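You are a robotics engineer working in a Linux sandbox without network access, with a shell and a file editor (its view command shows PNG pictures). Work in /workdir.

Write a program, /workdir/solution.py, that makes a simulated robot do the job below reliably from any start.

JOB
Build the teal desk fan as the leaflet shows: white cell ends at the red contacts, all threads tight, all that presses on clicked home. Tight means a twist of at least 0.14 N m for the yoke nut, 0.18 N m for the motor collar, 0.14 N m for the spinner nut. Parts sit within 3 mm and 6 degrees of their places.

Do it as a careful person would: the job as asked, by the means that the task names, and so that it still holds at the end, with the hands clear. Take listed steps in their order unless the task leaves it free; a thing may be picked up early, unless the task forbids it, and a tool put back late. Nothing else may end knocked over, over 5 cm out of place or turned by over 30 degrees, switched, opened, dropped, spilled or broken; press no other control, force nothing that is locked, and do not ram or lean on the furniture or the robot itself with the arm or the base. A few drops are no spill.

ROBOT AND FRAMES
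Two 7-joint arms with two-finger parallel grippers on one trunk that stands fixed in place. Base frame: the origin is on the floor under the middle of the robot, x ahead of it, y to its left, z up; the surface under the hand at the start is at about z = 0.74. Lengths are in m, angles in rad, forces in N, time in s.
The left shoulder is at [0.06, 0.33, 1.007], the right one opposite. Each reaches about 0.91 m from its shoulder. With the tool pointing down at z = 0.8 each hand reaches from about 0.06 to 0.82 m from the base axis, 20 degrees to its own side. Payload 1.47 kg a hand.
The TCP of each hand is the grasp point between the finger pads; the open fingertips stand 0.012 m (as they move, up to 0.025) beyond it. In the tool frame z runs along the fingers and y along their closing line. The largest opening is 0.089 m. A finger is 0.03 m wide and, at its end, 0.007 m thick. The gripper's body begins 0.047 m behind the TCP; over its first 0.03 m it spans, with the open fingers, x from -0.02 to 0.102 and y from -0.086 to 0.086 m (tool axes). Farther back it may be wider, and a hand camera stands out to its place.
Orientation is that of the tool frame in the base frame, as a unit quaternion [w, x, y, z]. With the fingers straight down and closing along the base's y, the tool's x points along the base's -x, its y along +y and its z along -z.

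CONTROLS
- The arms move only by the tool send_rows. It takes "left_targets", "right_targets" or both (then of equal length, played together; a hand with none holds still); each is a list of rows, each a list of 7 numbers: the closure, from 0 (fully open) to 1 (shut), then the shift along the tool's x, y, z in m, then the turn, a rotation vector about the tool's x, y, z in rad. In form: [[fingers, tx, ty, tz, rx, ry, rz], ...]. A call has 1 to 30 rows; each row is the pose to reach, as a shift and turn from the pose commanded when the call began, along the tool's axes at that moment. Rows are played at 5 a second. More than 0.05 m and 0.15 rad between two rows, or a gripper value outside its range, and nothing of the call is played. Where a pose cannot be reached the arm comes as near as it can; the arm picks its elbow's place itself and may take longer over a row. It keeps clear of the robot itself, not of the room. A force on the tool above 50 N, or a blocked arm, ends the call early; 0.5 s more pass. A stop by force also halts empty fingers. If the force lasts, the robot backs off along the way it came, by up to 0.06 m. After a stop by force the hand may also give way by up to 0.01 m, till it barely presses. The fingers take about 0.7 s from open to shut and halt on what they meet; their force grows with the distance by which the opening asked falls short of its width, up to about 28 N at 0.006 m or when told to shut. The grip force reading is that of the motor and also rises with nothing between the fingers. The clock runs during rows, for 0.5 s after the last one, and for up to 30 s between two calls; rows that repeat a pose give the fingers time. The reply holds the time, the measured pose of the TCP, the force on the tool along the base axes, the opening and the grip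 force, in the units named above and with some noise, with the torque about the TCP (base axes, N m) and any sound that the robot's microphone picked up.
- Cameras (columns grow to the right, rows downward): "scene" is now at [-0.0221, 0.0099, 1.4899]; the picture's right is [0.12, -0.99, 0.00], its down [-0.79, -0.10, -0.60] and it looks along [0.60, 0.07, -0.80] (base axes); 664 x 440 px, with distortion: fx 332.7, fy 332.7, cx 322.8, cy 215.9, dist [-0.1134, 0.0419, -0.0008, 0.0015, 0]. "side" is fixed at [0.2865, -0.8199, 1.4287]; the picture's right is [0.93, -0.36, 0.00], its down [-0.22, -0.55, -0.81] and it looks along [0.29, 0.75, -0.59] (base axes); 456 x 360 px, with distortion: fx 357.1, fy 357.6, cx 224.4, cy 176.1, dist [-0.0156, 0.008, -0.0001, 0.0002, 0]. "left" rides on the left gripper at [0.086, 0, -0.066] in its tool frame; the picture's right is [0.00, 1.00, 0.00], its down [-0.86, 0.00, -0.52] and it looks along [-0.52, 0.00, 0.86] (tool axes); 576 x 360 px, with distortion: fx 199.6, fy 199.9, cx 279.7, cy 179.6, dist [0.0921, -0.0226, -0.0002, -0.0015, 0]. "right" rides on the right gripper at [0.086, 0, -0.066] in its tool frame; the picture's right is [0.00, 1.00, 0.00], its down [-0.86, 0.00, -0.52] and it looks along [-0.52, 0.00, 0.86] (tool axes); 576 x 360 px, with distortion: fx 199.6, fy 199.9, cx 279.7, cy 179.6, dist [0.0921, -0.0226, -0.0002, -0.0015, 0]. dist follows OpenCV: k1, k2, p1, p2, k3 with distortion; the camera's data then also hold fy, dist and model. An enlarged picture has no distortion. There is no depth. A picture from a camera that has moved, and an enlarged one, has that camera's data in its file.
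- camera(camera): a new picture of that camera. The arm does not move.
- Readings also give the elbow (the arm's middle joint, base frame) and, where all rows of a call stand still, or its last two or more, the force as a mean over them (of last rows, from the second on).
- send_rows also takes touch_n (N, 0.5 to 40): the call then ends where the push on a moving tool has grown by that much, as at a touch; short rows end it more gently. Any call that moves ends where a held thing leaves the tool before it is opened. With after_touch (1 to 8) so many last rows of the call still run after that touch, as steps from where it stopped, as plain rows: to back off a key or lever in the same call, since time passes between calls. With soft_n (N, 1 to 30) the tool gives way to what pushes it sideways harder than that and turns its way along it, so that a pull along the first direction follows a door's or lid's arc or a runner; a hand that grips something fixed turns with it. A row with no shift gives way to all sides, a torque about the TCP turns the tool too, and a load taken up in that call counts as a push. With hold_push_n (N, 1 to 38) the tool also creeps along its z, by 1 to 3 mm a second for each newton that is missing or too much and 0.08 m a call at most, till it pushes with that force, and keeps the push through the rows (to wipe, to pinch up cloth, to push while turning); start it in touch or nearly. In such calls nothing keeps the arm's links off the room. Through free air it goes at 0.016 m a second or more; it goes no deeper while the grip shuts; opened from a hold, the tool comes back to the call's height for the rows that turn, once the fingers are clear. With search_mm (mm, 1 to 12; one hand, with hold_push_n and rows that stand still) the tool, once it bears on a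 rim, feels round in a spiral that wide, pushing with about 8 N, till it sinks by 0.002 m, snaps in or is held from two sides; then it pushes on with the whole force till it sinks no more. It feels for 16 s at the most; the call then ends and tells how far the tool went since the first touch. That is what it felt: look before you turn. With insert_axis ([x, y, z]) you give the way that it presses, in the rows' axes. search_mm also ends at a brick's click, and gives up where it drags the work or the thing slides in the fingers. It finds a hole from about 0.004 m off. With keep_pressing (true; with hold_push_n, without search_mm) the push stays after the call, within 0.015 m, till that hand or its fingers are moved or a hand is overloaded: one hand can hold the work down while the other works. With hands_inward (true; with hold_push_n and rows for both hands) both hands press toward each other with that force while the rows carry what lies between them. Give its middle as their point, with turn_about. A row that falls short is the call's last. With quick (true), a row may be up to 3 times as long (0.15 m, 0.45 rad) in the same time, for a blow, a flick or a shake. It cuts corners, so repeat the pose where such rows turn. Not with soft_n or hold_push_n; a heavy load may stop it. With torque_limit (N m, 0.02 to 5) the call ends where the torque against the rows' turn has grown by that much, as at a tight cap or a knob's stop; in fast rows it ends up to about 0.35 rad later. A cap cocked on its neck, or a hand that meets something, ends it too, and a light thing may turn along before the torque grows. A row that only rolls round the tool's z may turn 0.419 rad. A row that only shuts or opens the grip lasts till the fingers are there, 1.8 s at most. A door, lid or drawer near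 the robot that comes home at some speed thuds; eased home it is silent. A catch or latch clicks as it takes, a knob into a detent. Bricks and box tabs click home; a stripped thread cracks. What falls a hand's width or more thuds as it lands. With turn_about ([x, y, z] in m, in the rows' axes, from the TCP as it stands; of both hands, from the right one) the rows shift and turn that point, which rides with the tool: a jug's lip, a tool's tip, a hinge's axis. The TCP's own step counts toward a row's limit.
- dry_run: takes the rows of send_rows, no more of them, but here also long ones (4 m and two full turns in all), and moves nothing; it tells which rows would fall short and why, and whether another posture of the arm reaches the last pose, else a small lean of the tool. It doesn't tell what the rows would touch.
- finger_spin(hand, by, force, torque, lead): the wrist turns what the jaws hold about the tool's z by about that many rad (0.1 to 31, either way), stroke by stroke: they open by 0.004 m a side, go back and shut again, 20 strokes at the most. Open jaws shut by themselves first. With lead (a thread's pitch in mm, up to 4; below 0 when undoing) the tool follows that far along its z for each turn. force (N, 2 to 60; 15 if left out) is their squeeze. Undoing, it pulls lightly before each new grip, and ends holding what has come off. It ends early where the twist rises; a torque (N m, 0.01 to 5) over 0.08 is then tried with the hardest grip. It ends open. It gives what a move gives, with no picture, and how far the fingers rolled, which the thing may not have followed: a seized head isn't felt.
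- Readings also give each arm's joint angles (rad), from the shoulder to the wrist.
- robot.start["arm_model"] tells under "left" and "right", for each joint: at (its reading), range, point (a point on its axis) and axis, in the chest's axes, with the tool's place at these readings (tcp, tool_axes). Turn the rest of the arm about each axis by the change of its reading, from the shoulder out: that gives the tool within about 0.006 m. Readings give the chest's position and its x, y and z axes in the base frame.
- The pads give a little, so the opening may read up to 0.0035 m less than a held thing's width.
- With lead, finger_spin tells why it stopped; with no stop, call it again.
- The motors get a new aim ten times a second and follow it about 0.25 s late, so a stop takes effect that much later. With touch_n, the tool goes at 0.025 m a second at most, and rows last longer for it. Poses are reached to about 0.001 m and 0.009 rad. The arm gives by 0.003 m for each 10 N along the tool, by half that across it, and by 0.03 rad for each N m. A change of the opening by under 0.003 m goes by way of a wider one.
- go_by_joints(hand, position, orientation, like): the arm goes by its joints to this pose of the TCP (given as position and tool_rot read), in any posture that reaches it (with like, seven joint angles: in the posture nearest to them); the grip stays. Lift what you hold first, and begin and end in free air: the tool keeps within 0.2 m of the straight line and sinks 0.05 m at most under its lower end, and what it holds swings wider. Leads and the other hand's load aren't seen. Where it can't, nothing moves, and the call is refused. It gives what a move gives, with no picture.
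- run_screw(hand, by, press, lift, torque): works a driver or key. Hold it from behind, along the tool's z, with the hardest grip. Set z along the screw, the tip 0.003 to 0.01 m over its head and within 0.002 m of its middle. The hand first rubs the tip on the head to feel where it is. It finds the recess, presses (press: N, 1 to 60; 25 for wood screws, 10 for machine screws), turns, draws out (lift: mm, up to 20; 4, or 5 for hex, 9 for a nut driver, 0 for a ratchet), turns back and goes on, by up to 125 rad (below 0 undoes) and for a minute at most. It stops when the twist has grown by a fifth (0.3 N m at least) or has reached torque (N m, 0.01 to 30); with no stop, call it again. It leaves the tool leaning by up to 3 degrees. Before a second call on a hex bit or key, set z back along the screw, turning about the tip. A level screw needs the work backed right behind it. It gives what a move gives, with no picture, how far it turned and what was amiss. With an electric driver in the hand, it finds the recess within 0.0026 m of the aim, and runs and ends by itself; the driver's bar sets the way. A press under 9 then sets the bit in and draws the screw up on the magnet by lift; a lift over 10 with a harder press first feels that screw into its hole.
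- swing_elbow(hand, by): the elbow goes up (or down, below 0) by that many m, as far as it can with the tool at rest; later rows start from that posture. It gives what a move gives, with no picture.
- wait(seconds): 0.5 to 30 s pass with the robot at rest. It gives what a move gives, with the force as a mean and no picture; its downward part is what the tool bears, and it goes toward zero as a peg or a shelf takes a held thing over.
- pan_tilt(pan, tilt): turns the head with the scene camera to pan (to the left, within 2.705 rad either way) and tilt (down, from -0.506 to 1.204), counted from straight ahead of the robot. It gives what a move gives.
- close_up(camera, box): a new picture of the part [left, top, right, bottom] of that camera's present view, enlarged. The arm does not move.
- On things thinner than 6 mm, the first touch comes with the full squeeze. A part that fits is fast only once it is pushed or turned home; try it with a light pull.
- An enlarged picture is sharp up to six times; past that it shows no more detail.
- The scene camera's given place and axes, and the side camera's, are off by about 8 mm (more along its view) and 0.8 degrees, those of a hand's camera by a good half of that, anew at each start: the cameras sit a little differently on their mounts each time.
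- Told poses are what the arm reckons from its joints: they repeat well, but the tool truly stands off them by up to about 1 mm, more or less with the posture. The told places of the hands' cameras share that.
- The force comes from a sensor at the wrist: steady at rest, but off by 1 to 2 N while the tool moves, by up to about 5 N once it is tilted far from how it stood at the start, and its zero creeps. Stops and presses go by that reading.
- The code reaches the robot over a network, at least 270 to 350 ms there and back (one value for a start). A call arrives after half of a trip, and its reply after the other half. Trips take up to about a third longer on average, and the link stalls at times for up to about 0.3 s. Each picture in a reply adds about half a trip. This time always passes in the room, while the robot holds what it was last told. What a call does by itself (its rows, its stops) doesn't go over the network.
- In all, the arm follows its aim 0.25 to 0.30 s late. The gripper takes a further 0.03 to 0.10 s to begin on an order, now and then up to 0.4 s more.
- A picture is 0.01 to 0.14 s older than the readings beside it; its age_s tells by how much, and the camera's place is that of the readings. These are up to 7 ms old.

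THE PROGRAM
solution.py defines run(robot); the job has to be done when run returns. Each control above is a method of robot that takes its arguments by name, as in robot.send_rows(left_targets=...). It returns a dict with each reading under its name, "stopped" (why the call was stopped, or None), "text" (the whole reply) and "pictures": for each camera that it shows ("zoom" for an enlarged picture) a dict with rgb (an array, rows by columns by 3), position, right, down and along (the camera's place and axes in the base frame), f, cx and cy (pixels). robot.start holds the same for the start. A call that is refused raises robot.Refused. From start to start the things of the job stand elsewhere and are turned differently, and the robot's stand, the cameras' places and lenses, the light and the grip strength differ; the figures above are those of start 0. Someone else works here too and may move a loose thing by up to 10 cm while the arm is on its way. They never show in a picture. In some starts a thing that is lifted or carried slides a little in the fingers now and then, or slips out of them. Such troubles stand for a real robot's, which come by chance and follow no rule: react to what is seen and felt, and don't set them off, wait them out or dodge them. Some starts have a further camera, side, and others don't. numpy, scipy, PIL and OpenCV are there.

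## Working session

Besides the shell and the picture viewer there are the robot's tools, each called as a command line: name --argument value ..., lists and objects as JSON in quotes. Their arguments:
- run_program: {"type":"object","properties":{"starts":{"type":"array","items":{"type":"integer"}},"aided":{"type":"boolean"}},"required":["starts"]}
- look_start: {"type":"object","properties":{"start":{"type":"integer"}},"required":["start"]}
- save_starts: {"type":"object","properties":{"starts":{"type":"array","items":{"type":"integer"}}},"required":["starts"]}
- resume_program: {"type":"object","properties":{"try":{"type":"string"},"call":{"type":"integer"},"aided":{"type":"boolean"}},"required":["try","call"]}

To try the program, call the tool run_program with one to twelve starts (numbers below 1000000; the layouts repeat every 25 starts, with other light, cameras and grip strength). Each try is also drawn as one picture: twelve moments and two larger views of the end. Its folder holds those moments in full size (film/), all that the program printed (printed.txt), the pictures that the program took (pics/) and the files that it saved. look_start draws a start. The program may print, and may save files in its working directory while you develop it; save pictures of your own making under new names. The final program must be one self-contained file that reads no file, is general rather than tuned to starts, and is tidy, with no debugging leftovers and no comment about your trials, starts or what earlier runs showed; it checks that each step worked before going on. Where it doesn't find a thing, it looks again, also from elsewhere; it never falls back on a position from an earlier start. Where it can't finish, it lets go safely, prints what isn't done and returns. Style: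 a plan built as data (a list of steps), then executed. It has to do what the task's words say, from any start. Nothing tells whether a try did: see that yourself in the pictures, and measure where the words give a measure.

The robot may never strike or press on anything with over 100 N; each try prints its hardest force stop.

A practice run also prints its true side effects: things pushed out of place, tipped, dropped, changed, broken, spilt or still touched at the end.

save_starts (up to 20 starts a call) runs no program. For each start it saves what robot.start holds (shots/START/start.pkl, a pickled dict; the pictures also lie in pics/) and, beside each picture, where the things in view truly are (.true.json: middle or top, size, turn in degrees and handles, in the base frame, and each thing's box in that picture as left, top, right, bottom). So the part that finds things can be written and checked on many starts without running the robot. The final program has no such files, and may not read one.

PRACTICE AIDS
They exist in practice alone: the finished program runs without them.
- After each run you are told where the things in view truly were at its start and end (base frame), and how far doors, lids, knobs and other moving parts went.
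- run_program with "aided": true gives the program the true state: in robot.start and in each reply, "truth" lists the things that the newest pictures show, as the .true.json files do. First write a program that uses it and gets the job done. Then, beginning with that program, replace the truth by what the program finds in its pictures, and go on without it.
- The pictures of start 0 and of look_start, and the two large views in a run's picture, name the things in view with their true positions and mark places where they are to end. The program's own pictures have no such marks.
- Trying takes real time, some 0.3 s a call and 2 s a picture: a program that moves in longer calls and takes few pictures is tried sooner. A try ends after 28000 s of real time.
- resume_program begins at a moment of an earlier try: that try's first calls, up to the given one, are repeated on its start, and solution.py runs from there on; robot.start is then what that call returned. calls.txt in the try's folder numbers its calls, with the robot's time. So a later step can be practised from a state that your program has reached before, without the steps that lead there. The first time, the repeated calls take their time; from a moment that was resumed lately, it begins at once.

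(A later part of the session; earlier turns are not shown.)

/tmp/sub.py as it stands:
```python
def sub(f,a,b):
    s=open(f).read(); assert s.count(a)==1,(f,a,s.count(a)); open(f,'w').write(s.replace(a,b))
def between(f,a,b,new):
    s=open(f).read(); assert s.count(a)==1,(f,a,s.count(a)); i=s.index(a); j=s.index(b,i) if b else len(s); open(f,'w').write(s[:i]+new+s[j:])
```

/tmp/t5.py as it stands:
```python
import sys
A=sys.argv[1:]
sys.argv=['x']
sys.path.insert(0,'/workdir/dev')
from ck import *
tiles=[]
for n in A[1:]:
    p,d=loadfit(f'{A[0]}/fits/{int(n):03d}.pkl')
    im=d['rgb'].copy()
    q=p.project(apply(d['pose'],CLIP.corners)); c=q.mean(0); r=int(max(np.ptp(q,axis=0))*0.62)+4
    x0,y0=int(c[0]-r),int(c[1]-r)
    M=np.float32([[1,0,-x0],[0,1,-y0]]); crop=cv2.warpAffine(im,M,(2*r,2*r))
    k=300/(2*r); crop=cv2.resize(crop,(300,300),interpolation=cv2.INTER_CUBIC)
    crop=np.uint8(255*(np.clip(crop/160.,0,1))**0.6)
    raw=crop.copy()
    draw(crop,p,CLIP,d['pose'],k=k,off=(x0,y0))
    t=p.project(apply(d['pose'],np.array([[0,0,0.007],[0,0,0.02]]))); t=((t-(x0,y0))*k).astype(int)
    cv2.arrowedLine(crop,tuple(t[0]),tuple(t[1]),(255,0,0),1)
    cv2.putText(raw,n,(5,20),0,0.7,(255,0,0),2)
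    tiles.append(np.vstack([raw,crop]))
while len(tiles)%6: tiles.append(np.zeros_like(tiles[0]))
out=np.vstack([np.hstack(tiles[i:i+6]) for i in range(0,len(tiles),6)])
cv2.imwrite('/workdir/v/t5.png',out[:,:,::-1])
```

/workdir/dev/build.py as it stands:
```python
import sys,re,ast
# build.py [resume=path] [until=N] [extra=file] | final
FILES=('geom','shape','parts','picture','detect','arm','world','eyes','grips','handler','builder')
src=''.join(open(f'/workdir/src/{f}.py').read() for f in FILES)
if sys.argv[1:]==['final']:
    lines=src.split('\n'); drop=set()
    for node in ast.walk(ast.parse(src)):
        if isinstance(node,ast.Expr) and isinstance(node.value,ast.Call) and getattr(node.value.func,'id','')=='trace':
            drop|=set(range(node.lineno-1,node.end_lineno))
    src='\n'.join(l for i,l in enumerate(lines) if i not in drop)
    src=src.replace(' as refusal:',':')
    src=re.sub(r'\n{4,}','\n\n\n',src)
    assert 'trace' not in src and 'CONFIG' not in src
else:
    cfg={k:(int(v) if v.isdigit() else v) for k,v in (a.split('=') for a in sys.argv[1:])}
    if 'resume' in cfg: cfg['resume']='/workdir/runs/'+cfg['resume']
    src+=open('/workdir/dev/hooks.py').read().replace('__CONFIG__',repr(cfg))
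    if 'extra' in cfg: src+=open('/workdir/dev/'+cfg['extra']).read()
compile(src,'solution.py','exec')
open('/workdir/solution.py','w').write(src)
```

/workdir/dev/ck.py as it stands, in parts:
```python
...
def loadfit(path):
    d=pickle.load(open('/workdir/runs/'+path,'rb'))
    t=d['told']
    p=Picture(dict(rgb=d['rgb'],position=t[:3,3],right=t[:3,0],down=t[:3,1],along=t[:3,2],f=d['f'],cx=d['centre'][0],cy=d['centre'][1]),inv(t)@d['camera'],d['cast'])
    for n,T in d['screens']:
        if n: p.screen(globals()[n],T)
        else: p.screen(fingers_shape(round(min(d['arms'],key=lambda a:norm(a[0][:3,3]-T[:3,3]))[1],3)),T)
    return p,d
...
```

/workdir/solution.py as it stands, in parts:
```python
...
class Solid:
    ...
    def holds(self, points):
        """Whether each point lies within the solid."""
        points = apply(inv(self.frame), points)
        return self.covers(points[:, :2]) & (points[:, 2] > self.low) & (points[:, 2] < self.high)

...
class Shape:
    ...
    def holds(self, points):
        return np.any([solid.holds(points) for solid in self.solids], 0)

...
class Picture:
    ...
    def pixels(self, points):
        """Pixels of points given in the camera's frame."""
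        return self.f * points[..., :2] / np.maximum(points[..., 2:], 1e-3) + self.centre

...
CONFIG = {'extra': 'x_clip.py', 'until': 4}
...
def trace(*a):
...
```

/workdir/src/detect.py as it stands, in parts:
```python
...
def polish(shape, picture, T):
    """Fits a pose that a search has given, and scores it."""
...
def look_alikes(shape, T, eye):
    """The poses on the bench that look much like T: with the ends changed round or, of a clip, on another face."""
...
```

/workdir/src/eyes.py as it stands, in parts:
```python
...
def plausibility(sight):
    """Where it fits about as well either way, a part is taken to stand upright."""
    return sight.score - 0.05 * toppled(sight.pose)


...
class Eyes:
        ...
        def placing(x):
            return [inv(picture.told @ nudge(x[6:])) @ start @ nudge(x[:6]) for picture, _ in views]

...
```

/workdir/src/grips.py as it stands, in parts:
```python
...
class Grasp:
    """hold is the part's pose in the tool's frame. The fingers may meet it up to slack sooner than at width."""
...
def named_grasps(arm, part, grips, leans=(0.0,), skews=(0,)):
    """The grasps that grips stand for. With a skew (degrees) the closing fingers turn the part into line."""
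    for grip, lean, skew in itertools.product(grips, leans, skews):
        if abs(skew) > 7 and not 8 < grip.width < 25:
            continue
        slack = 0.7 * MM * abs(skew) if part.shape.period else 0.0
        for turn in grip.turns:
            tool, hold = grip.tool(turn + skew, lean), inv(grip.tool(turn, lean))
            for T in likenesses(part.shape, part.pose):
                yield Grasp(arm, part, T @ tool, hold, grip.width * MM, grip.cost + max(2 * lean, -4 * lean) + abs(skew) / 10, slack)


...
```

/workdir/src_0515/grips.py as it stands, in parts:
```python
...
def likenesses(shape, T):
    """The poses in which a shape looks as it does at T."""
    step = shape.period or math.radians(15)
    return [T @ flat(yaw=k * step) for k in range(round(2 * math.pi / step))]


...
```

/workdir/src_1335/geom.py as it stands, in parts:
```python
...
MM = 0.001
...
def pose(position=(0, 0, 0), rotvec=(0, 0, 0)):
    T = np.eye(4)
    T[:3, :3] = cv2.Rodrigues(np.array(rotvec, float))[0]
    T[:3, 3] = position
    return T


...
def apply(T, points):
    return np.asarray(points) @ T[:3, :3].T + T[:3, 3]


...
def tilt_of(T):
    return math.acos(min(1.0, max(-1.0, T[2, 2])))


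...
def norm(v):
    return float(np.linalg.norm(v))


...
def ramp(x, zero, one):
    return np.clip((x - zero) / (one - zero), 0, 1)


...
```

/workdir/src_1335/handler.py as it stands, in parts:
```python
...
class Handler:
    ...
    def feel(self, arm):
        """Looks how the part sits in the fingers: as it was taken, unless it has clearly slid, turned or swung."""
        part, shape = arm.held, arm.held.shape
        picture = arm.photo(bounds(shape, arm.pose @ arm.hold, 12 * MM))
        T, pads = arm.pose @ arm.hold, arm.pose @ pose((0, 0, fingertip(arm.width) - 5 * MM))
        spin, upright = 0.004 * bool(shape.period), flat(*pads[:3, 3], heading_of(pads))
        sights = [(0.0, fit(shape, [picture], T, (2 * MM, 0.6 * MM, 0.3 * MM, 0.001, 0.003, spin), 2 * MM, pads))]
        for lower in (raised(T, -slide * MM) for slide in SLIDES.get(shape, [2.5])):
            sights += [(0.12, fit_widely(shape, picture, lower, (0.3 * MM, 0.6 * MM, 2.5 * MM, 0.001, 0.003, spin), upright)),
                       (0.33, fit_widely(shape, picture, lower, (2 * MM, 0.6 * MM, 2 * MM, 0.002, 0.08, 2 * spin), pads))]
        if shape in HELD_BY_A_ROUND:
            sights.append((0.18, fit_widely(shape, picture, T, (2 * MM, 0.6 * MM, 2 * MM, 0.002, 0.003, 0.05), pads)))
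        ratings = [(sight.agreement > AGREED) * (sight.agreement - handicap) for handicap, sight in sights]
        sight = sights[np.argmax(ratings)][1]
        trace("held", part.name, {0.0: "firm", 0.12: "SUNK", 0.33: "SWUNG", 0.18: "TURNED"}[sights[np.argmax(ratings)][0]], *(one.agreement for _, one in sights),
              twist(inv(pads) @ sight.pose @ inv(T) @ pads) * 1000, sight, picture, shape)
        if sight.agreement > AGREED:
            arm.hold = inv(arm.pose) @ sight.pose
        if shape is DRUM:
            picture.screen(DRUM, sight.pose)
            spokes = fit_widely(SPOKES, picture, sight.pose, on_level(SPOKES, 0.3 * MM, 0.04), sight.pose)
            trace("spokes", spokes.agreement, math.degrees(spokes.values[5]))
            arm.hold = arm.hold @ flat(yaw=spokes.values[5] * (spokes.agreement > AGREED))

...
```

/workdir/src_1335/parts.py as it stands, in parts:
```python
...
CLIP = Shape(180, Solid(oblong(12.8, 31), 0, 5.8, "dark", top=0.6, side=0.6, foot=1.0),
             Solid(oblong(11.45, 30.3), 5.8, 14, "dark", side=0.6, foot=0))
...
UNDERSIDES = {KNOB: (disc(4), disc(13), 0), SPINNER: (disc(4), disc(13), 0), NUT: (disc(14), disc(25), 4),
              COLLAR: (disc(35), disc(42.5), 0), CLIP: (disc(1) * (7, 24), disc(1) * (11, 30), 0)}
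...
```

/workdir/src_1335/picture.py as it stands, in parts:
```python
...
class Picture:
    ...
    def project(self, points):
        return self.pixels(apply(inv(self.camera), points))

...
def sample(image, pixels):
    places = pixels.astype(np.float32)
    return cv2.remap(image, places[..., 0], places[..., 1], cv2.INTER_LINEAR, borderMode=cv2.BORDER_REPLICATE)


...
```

```bash
cd /workdir/src; grep -n "def ramp" -A4 *.py; cat > /tmp/e2.py <<'E'
from sub import *
between('detect.py','def hollowness(','def look_alikes(','''def rimmed(picture, T, height):
    """0 if the face of a clip at that height (mm) looks plain, up to 1 if it shows a rim along and across."""
    along, across = np.meshgrid(np.linspace(-1, 1, 21), np.linspace(-1, 1, 5))
    bends = []
    for x, y, weight in ((5.2 * along, 9 * across, 1.5), (2.5 * across, 14 * along, 1.0)):
        points = np.c_[x.ravel(), y.ravel(), np.full(x.size, height)] * MM
        profile = sample(picture.smooth, picture.project(apply(T, points))[None]).reshape(*x.shape, 3).mean((0, 2))
        bends.append(weight * np.abs(np.diff(profile, 2)).max() / (profile.mean() + 5))
    return ramp(min(bends), 0.1, 0.25)


def hollowness(shape, picture, T):
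    """How much the picture speaks for (above 0) or against the end, hollow or shut, that it would show of the shape at T."""
    ray = picture.camera[:3, 3] - T[:3, 3]
    facing = T[:3, 2] @ ray / norm(ray)
    if shape is CLIP and facing > 0.3:
        return -0.3 * rimmed(picture, T, 14)
    if shape not in UNDERSIDES or facing > -0.3:
        return 0.0
    *rings, height = UNDERSIDES[shape]
    points = (apply(T, np.c_[ring, np.full(len(ring), height)] * MM) for ring in rings)
    inner, outer = (np.percentile(sample(picture.smooth, picture.project(ring)[None])[0], 15, axis=0) + 5 for ring in points)
    darkness = 1.5 * (0.8 - np.clip(min(inner / outer), 0.55, 1))
    return max(darkness, 0.55 * rimmed(picture, T, 0) - 0.3) if shape is CLIP else darkness


''')
E
PYTHONPATH=../dev python /tmp/e2.py; cd ../dev; python build.py; cd ..; cat > /tmp/t9.py <<'E'
import sys,glob,os
sys.argv=['x']
sys.path.insert(0,'/workdir/dev')
from ck import *
from multiprocessing import Pool
def one(cl):
    c,label=cl
    p,d=loadfit(c); out=[]
    for T in [d['pose']]+list(look_alikes(CLIP,d['pose'],p.camera[:3,3])):
        s=polish(CLIP,p,T); ray=p.camera[:3,3]-s.pose[:3,3]; f=s.pose[:3,2]@ray/norm(ray)
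        out.append((round(tilt_of(s.pose),1),f,plausibility(s)+1.2*s.agreement+hollowness(CLIP,p,s.pose)))
    out.sort(key=lambda o:(o[0],-o[1]))
    v=np.array([o[2] for o in out]); 
    return c[9:12]+' '+c[-7:-4]+f' true {label} margin {v[label]-np.delete(v,label).max():+.2f}'
cases=[(f'041_start166/fits/{n:03d}.pkl',l) for n,l in ((80,3),(82,3),(84,3),(86,3),(88,3),(110,3),(60,0),(62,0),(73,3),(92,3),(99,3),(106,3))]+[(f'041_start167/fits/{n:03d}.pkl',l) for n,l in ((81,3),(83,3),(85,3),(92,3),(94,3),(96,3),(48,0),(50,0))]
cases+=[(f'040_start161/fits/{n}.pkl',l) for n,l in ((122,1),(125,1),(129,1),(132,2),(134,2),(140,2),(142,2),(167,1),(172,3),(176,3),(113,0),(115,0),(184,2),(186,2))]+[(f'040_start162/fits/{n:03d}.pkl',l) for n,l in ((97,0),(111,2),(113,2))]
cases+=[(f'041_start168/fits/{n:03d}.pkl',0) for n in (30,)]+[(f'041_start165/fits/{n:03d}.pkl',0) for n in (48,50)]
r=Pool(2).map(one,cases)
for i in range(0,len(r),3): print('   |   '.join(r[i:i+3]))
E
grep -n "import\|exec" dev/ck.py | head; python /tmp/t9.py
```

```text
geom.py:94:def ramp(x, zero, one):
geom.py-95-    return np.clip((x - zero) / (one - zero), 0, 1)
geom.py-96-
geom.py-97-
geom.py-98-def grid(centre, radius, step):
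1:import sys,os,pickle
5:for f in FILES: exec(compile(open(f'/workdir/src/{f}.py').read(),f'/workdir/src/{f}.py','exec'))
6:exec(open('/workdir/dev/hooks.py').read().replace('__CONFIG__','{}'))
7:from show import mont,lab
166 080 true 3 margin +0.70   |   166 082 true 3 margin +0.35   |   166 084 true 3 margin +0.63
166 086 true 3 margin +0.21   |   166 088 true 3 margin +0.44   |   166 110 true 3 margin +0.66
166 060 true 0 margin +0.30   |   166 062 true 0 margin +0.68   |   166 073 true 3 margin +0.40
166 092 true 3 margin +0.33   |   166 099 true 3 margin -0.18   |   166 106 true 3 margin -0.25
167 081 true 3 margin +0.46   |   167 083 true 3 margin +0.63   |   167 085 true 3 margin +0.34
167 092 true 3 margin +0.26   |   167 094 true 3 margin +0.42   |   167 096 true 3 margin +0.72
167 048 true 0 margin +0.38   |   167 050 true 0 margin +0.52   |   161 122 true 1 margin +0.32
161 125 true 1 margin +0.44   |   161 129 true 1 margin +0.44   |   161 132 true 2 margin +0.65
161 134 true 2 margin +0.71   |   161 140 true 2 margin +0.08   |   161 142 true 2 margin +0.41
161 167 true 1 margin +0.17   |   161 172 true 3 margin +0.61   |   161 176 true 3 margin +0.72
161 113 true 0 margin +0.69   |   161 115 true 0 margin +0.77   |   161 184 true 2 margin +0.32
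161 186 true 2 margin +0.35   |   162 097 true 0 margin +0.69   |   162 111 true 2 margin +0.53
162 113 true 2 margin +0.81   |   168 030 true 0 margin +0.80   |   165 048 true 0 margin +0.42
165 050 true 0 margin +0.37
```

```bash
cd /workdir; python /tmp/t5.py 041_start166 99 106 92 73 86 101; sed -i "s/^cases=.*/cases=[f'041_start166\/fits\/{n:03d}.pkl' for n in (99,106,92,73)]/; /^cases+=/d" /tmp/t8.py; python /tmp/t8.py
```

```text
upright | side top toward | side hollow toward | upside down
166 099 g0.47 f+0.9 a0.73 h-0.1 r0.11,0.64 | f+0.0 a0.51 h+0.0 r0.00,0.00 | f+0.0 a0.53 h+0.0 r0.00,0.00 | f-0.9 a0.63 h-0.1 r0.08,0.46
166 106 g0.47 f+0.9 a0.74 h-0.1 r0.10,0.59 | f+0.0 a0.50 h+0.0 r0.00,0.00 | f+0.0 a0.53 h+0.0 r0.00,0.00 | f-0.9 a0.61 h-0.1 r0.09,0.43
166 092 g0.37 f+0.9 a0.69 h-0.2 r0.14,0.65 | f+0.1 a0.43 h+0.0 r0.00,0.00 | f+0.0 a0.43 h+0.0 r0.00,0.00 | f-0.9 a0.70 h+0.1 r0.15,0.72
166 073 g0.42 f+0.9 a0.58 h-0.2 r0.22,0.20 | f+0.4 a0.50 h-0.0 r0.01,0.12 | f-0.3 a0.62 h-0.3 r0.03,0.07 | f-0.9 a0.60 h+0.2 r0.20,0.30
```

View /workdir/v/t5.png

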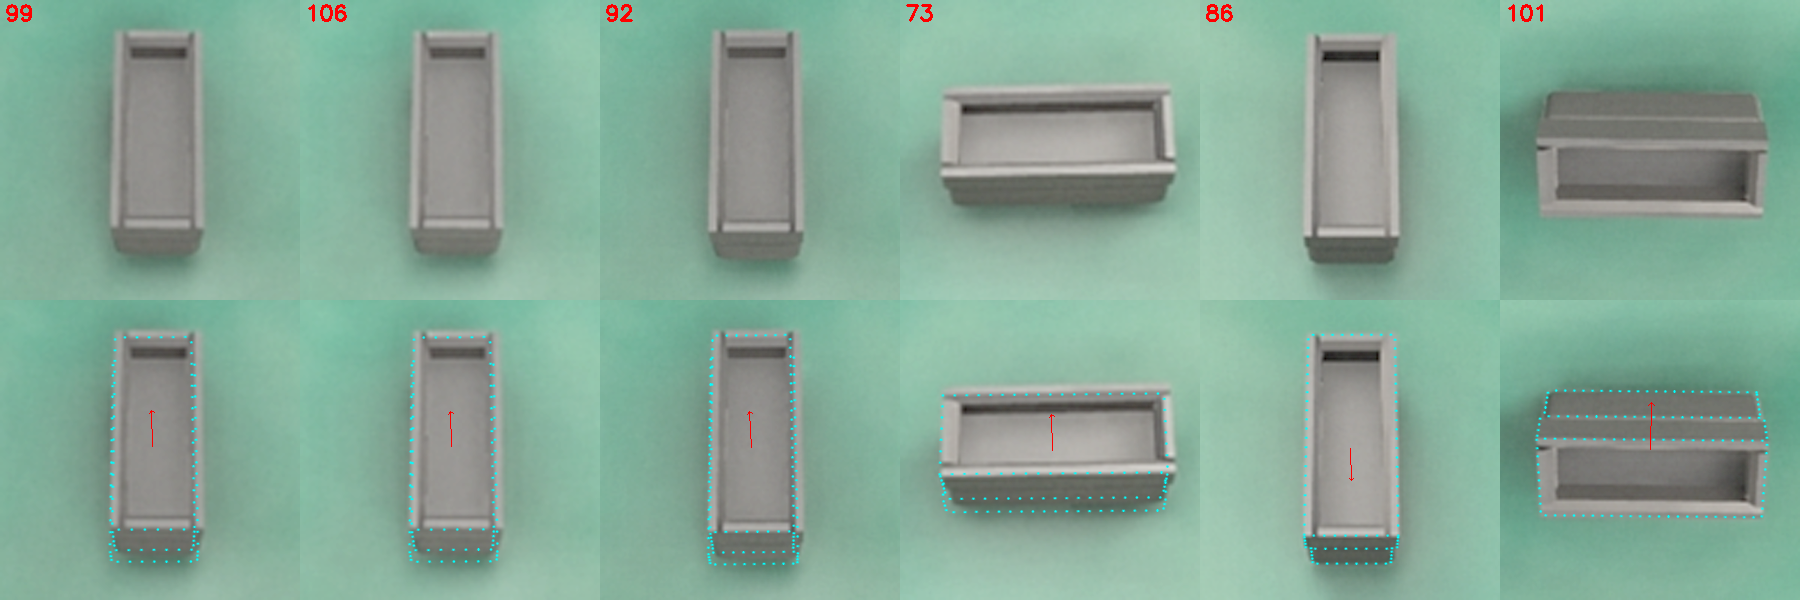

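```bash
cd /workdir; sed -i 's/9 \* across, 1.5)/9 * across, 2.2)/' src/detect.py; python /tmp/t9.py | tr '|' '\n' | awk '{print $NF, $1, $2}' | sort -n | head -7; cd dev; python build.py final; python lint.py; awk 'length>130' ../solution.py | wc -l
```

```text
+0.06 166 099
+0.06 166 106
+0.08 161 140
+0.17 161 167
+0.26 167 085
+0.26 167 092
+0.30 166 060
func run
local edges eye
local feel part
long lines [(1364, 139), (1694, 134), (1818, 133), (2090, 133), (2161, 131)]
5
```

```bash
cd /workdir; awk 'length>125{print NR": "$0}' solution.py; head -40 solution.py; grep -n "def edges" -B12 -A10 src/shape.py | sed -n 1,70p; grep -n "#" solution.py | grep -v "# ----" | cut -c1-150
```

```text
381: SPOKES = Shape(30, *(Solid(oblong(42, 2.5, 41), 0, 2.5, side=0, foot=0, frame=flat_mm(degrees=15 + 30 * k)) for k in range(12)))
763:             patch[:, :3] += 2 * shape.radius * (eye - patch[:, :3]) / np.linalg.norm(eye - patch[:, :3], axis=1, keepdims=True)
958:     marks, best = [shape.middle, shape.middle + UP * shape.radius, shape.middle + (shape.radius * bool(shape.period), 0, 0)], []
1334:                 part.pose = (yoke @ pose(rotvec=(-math.atan2(y, z), 0, 0)) @ inv(yoke) if on_yoke else T @ inv(drum)) @ part.pose
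1356:         places = np.vstack([floor + UP * rise for rise in np.arange(5 * MM, cloud[:, 2].max() + shape.radius - TABLE_Z, step)])
1364:                 if max(thing.shape.holds(apply(there, shape.core)).mean(), shape.holds(apply(inv(there), thing.shape.core)).mean()) > 0.25:
1560:             seen = {shape: sightings(shape, picture, self.world.places(1.5 * coarseness(shape)), keep=2 + 4 * (len(group) > 1))
1694:             return np.concatenate([x] + [(picture.pixels(apply(place, marks)) - picture.project(apply(sight.pose, marks))).ravel() / 3
1700:         guesses = [rough + np.r_[np.zeros(6), sight_line / norm(sight_line) * depth * MM, 0, 0, 0] for depth in range(-4, 5, 2)]
1702:             results = [(adjust(part.shape, pictures, lambda x: placing(guess + x), spread, 2.5 * MM), guess) for guess in guesses]
1818:                 yield Grasp(arm, part, T @ tool, hold, grip.width * MM, grip.cost + max(2 * lean, -4 * lean) + abs(skew) / 10, slack)
1929:             if self.room_now(arm, stop) > max(0, min(need, self.room_now(arm, T))) and self.passable(arm, joints, there, need):
2038:                 grasp.cost += cost + 1.5 * ramp(min([FAR] + [least[thing] for thing in least if thing is not part]), 0.015, 0)
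2090:                 other.near = other.arm is arm and other.part is part and turn < 0.5 and norm((other.lookout - lookout)[:3, 3]) < 0.04
2142:             sights += [(0.12, fit_widely(shape, picture, lower, (0.3 * MM, 0.6 * MM, 2.5 * MM, 0.001, 0.003, spin), upright)),
2161:             for turn, height, lean in itertools.product((side, 0), radius + np.array([0.14, 0.18, 0.22, 0.28]), (0.45, 0.65, 0.9)):
2281:         choices = [(place, some is good) for some in (good, usable) for place in places[some][np.argsort(cost[some])][:200:2]]
2316:         blocking = [things for things in map(self.hindrances, sorted(options(), key=lambda grasp: grasp.cost)) if things <= loose]
2525:             part = min(parts, key=lambda part: toppled(part.pose) + min(norm(part.middle - arm.shoulder) for arm in self.arms))
"""Builds the teal desk fan of the leaflet with a two-armed robot."""
import copy
import functools
import itertools
import math
import re
from dataclasses import dataclass, replace

import cv2
import numpy as np
from numpy.linalg import inv
from scipy.ndimage import maximum_filter1d
from scipy.optimize import least_squares
from scipy.spatial import cKDTree
from scipy.spatial.transform import Rotation
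from scipy.stats import qmc

MM = 0.001
TABLE_Z = 0.74
UP = np.array([0.0, 0.0, 1.0])


# --------------------------------------------------------------------------
# Poses (4 x 4 matrices)
# --------------------------------------------------------------------------

def pose(position=(0, 0, 0), rotvec=(0, 0, 0)):
    T = np.eye(4)
    T[:3, :3] = cv2.Rodrigues(np.array(rotvec, float))[0]
    T[:3, 3] = position
    return T


def flat(x=0.0, y=0.0, z=0.0, yaw=0.0):
    c, s = math.cos(yaw), math.sin(yaw)
    return np.array([[c, -s, 0, x], [s, c, 0, y], [0, 0, 1, z], [0, 0, 0, 1.0]])


def flat_mm(x=0.0, y=0.0, z=0.0, degrees=0.0):
    return flat(x * MM, y * MM, z * MM, math.radians(degrees))
86-                for z in self.heights(spacing)]
87-        rows += [np.c_[inner, np.tile([z, 0, 0, way, 0], (len(inner), 1))]
88-                 for z, way in ((self.low, -1), (self.high, 1))]
89-        rows = np.vstack(rows)
90-        return apply(self.frame, rows[:, :3]), rows[:, 3:6] @ self.frame[:3, :3].T, rows[:, 6] > 0
91-
92-    def cloud(self, spacing):
93-        """Points that stand for the solid when clearances are worked out."""
94-        xy = np.vstack([self.around(spacing)[0], self.starts[self.lengths > spacing]])
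95-        rims = [np.c_[xy, np.full(len(xy), z)] for z in (self.low, self.high)]
96-        return np.vstack([apply(self.frame, np.vstack(rims)), self.skin(2 * spacing)[0]])
97-
98:    def edges(self, eye, spacing):
99-        """Points, directions, outward directions and trust of the edges that face the eye."""
100-        eye = apply(inv(self.frame), eye)
101-        facing = np.sum((eye[:2] - self.starts) * self.outward, 1) > 0
102-        xy, k = self.around(spacing)
103-        ways = np.c_[self.spans[k] / self.lengths[k, None], np.zeros(len(k))]
104-        rows = []
105-        for z, sign, trust in ((self.high, 1, self.trust[0]), (self.low, -1, self.trust[2])):
106-            seen = facing[k] | ((eye[2] - z) * sign > 0)
107-            rows.append(np.c_[xy, np.full(len(k), z), ways, self.outward[k], np.tile([sign, trust], (len(k), 1))][seen])
108-        sharp = np.sum(self.outward * self.outward[self.before], 1) < 0.8
--
135-
136-class Sheet(Solid):
137-    """A thin, nearly flat face with the given corners."""
138-
139-    def __init__(self, corners, colour, trust):
140-        middle = corners.mean(0)
141-        frame = pose(middle * MM)
142-        frame[:3, :3] = Rotation.align_vectors([np.cross(corners, np.roll(corners, -1, 0)).sum(0)], [UP])[0].as_matrix()
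143-        level = apply(inv(frame), corners * MM)
144-        super().__init__(level[:, :2] / MM, -0.1, 0, colour, top=trust, side=0, foot=0, frame=frame)
145-        self.rim = np.vstack([corners, corners[:1]]) * MM
146-
147:    def edges(self, eye, spacing):
148-        xy, k = self.around(spacing)
149-        ways = np.diff(self.rim, axis=0)[k]
150-        points = self.rim[k] + ways * (np.linalg.norm(xy - self.starts[k], axis=1) / self.lengths[k])[:, None]
151-        out = np.c_[self.outward[k], np.zeros(len(k))] @ self.frame[:3, :3].T
152-        return points, ways / np.linalg.norm(ways, axis=1, keepdims=True), 10 * out, np.full(len(k), self.trust[0])
153-
154-
155-def hidden_by(solids, points, eye):
156-    hidden = np.zeros(len(points), bool)
157-    for solid in solids:
24:# Poses (4 x 4 matrices)
107:# Shapes: outlines (mm) drawn up between two heights
317:# The things on the bench (mm; the origin is the middle of the underside)
455:# Two rings on a part's underside, and their height (mm). Only on that side is the inner one much the darker.
466:# Pictures, and fitting shapes to their edges
666:# Searching pictures for shapes by their colours and edges
996:# The arms: kinematics, the hand's bulk, moves and cameras
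1241:# What is where, and how much room the hands have
1417:# Looking: the survey of the bench, close looks, and the hand cameras' mounts
1714:# Ways to take hold of the parts
1871:# Handling: getting about, picking up, setting down
1885:    # Getting about
1991:    # The hand cameras
2007:    # Picking up
2155:    # Finding what is lost
2210:    # Setting down
2327:# Building the fan
2416:    # Getting ready
2489:    # Bringing a part
2530:    # Putting a part in
2639:    # Threads
2736:# The plan, in the leaflet's order
```

```bash
cd /workdir/src; sed -n '/def possible/,/^    def /p' world.py; cat > /tmp/e3.py <<'E'
from sub import *
sub('handler.py','''        part, shape = arm.held, arm.held.shape
''','''        shape = arm.held.shape
''')
sub('handler.py','trace("held", part.name,','trace("held", arm.held.name,')
sub('handler.py','''                other.near = other.arm is arm and other.part is part and turn < 0.5 and norm((other.lookout - lookout)[:3, 3]) < 0.04
''','''                shift = norm((other.lookout - lookout)[:3, 3])
                other.near = other.arm is arm and other.part is part and turn < 0.5 and shift < 0.04
''')
sub('handler.py','''            for turn, height, lean in itertools.product((side, 0), radius + np.array([0.14, 0.18, 0.22, 0.28]), (0.45, 0.65, 0.9)):
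''','''            heights = radius + np.array([0.14, 0.18, 0.22, 0.28])
            for turn, height, lean in itertools.product((side, 0), heights, (0.45, 0.65, 0.9)):
''')
sub('grips.py','''            for T in likenesses(part.shape, part.pose):
                yield Grasp(arm, part, T @ tool, hold, grip.width * MM, grip.cost + max(2 * lean, -4 * lean) + abs(skew) / 10, slack)
''','''            cost = grip.cost + max(2 * lean, -4 * lean) + abs(skew) / 10
            for T in likenesses(part.shape, part.pose):
                yield Grasp(arm, part, T @ tool, hold, grip.width * MM, cost, slack)
''')
sub('eyes.py','''            return np.concatenate([x] + [(picture.pixels(apply(place, marks)) - picture.project(apply(sight.pose, marks))).ravel() / 3
                                         for (picture, sight), place in zip(views, placing(x * spread))])
''','''            gaps = [picture.pixels(apply(place, marks)) - picture.project(apply(sight.pose, marks))
                    for (picture, sight), place in zip(views, placing(x * spread))]
            return np.r_[x, np.ravel(gaps) / 3]
''')
sub('world.py','''                if max(thing.shape.holds(apply(there, shape.core)).mean(), shape.holds(apply(inv(there), thing.shape.core)).mean()) > 0.25:
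''','''                overlaps = thing.shape.holds(apply(there, shape.core)), shape.holds(apply(inv(there), thing.shape.core))
                if max(overlap.mean() for overlap in overlaps) > 0.25:
''')
E
PYTHONPATH=../dev python /tmp/e3.py; cd ../dev; python build.py final; python lint.py; cd ..; grep -c "trace\|CONFIG\|open(" solution.py; grep -n "open(" solution.py; python -c "
import importlib.util as u
s=u.spec_from_file_location('s','solution.py'); m=u.module_from_spec(s); import sys; sys.modules['s']=m; s.loader.exec_module(m); print(len(m.PLAN))"; cp -r src src_1500; cp solution.py /workdir/dev/final_1500.py
```

```text
    def possible(self, shape, T):
        """Whether a shape at T keeps fairly clear of the bench and of the known things."""
        for thing in self.standing():
            if norm(thing.middle - apply(T, shape.middle)) < thing.shape.radius + shape.radius:
                there = inv(thing.pose) @ T
                if max(thing.shape.holds(apply(there, shape.core)).mean(), shape.holds(apply(inv(there), thing.shape.core)).mean()) > 0.25:
                    return False
        return lowest(shape, T) > TABLE_Z - shape.radius / 7

    def gaps(self, T, boxes, but=(), mirrored=False):
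func run
local edges eye
long lines []
0
23
```

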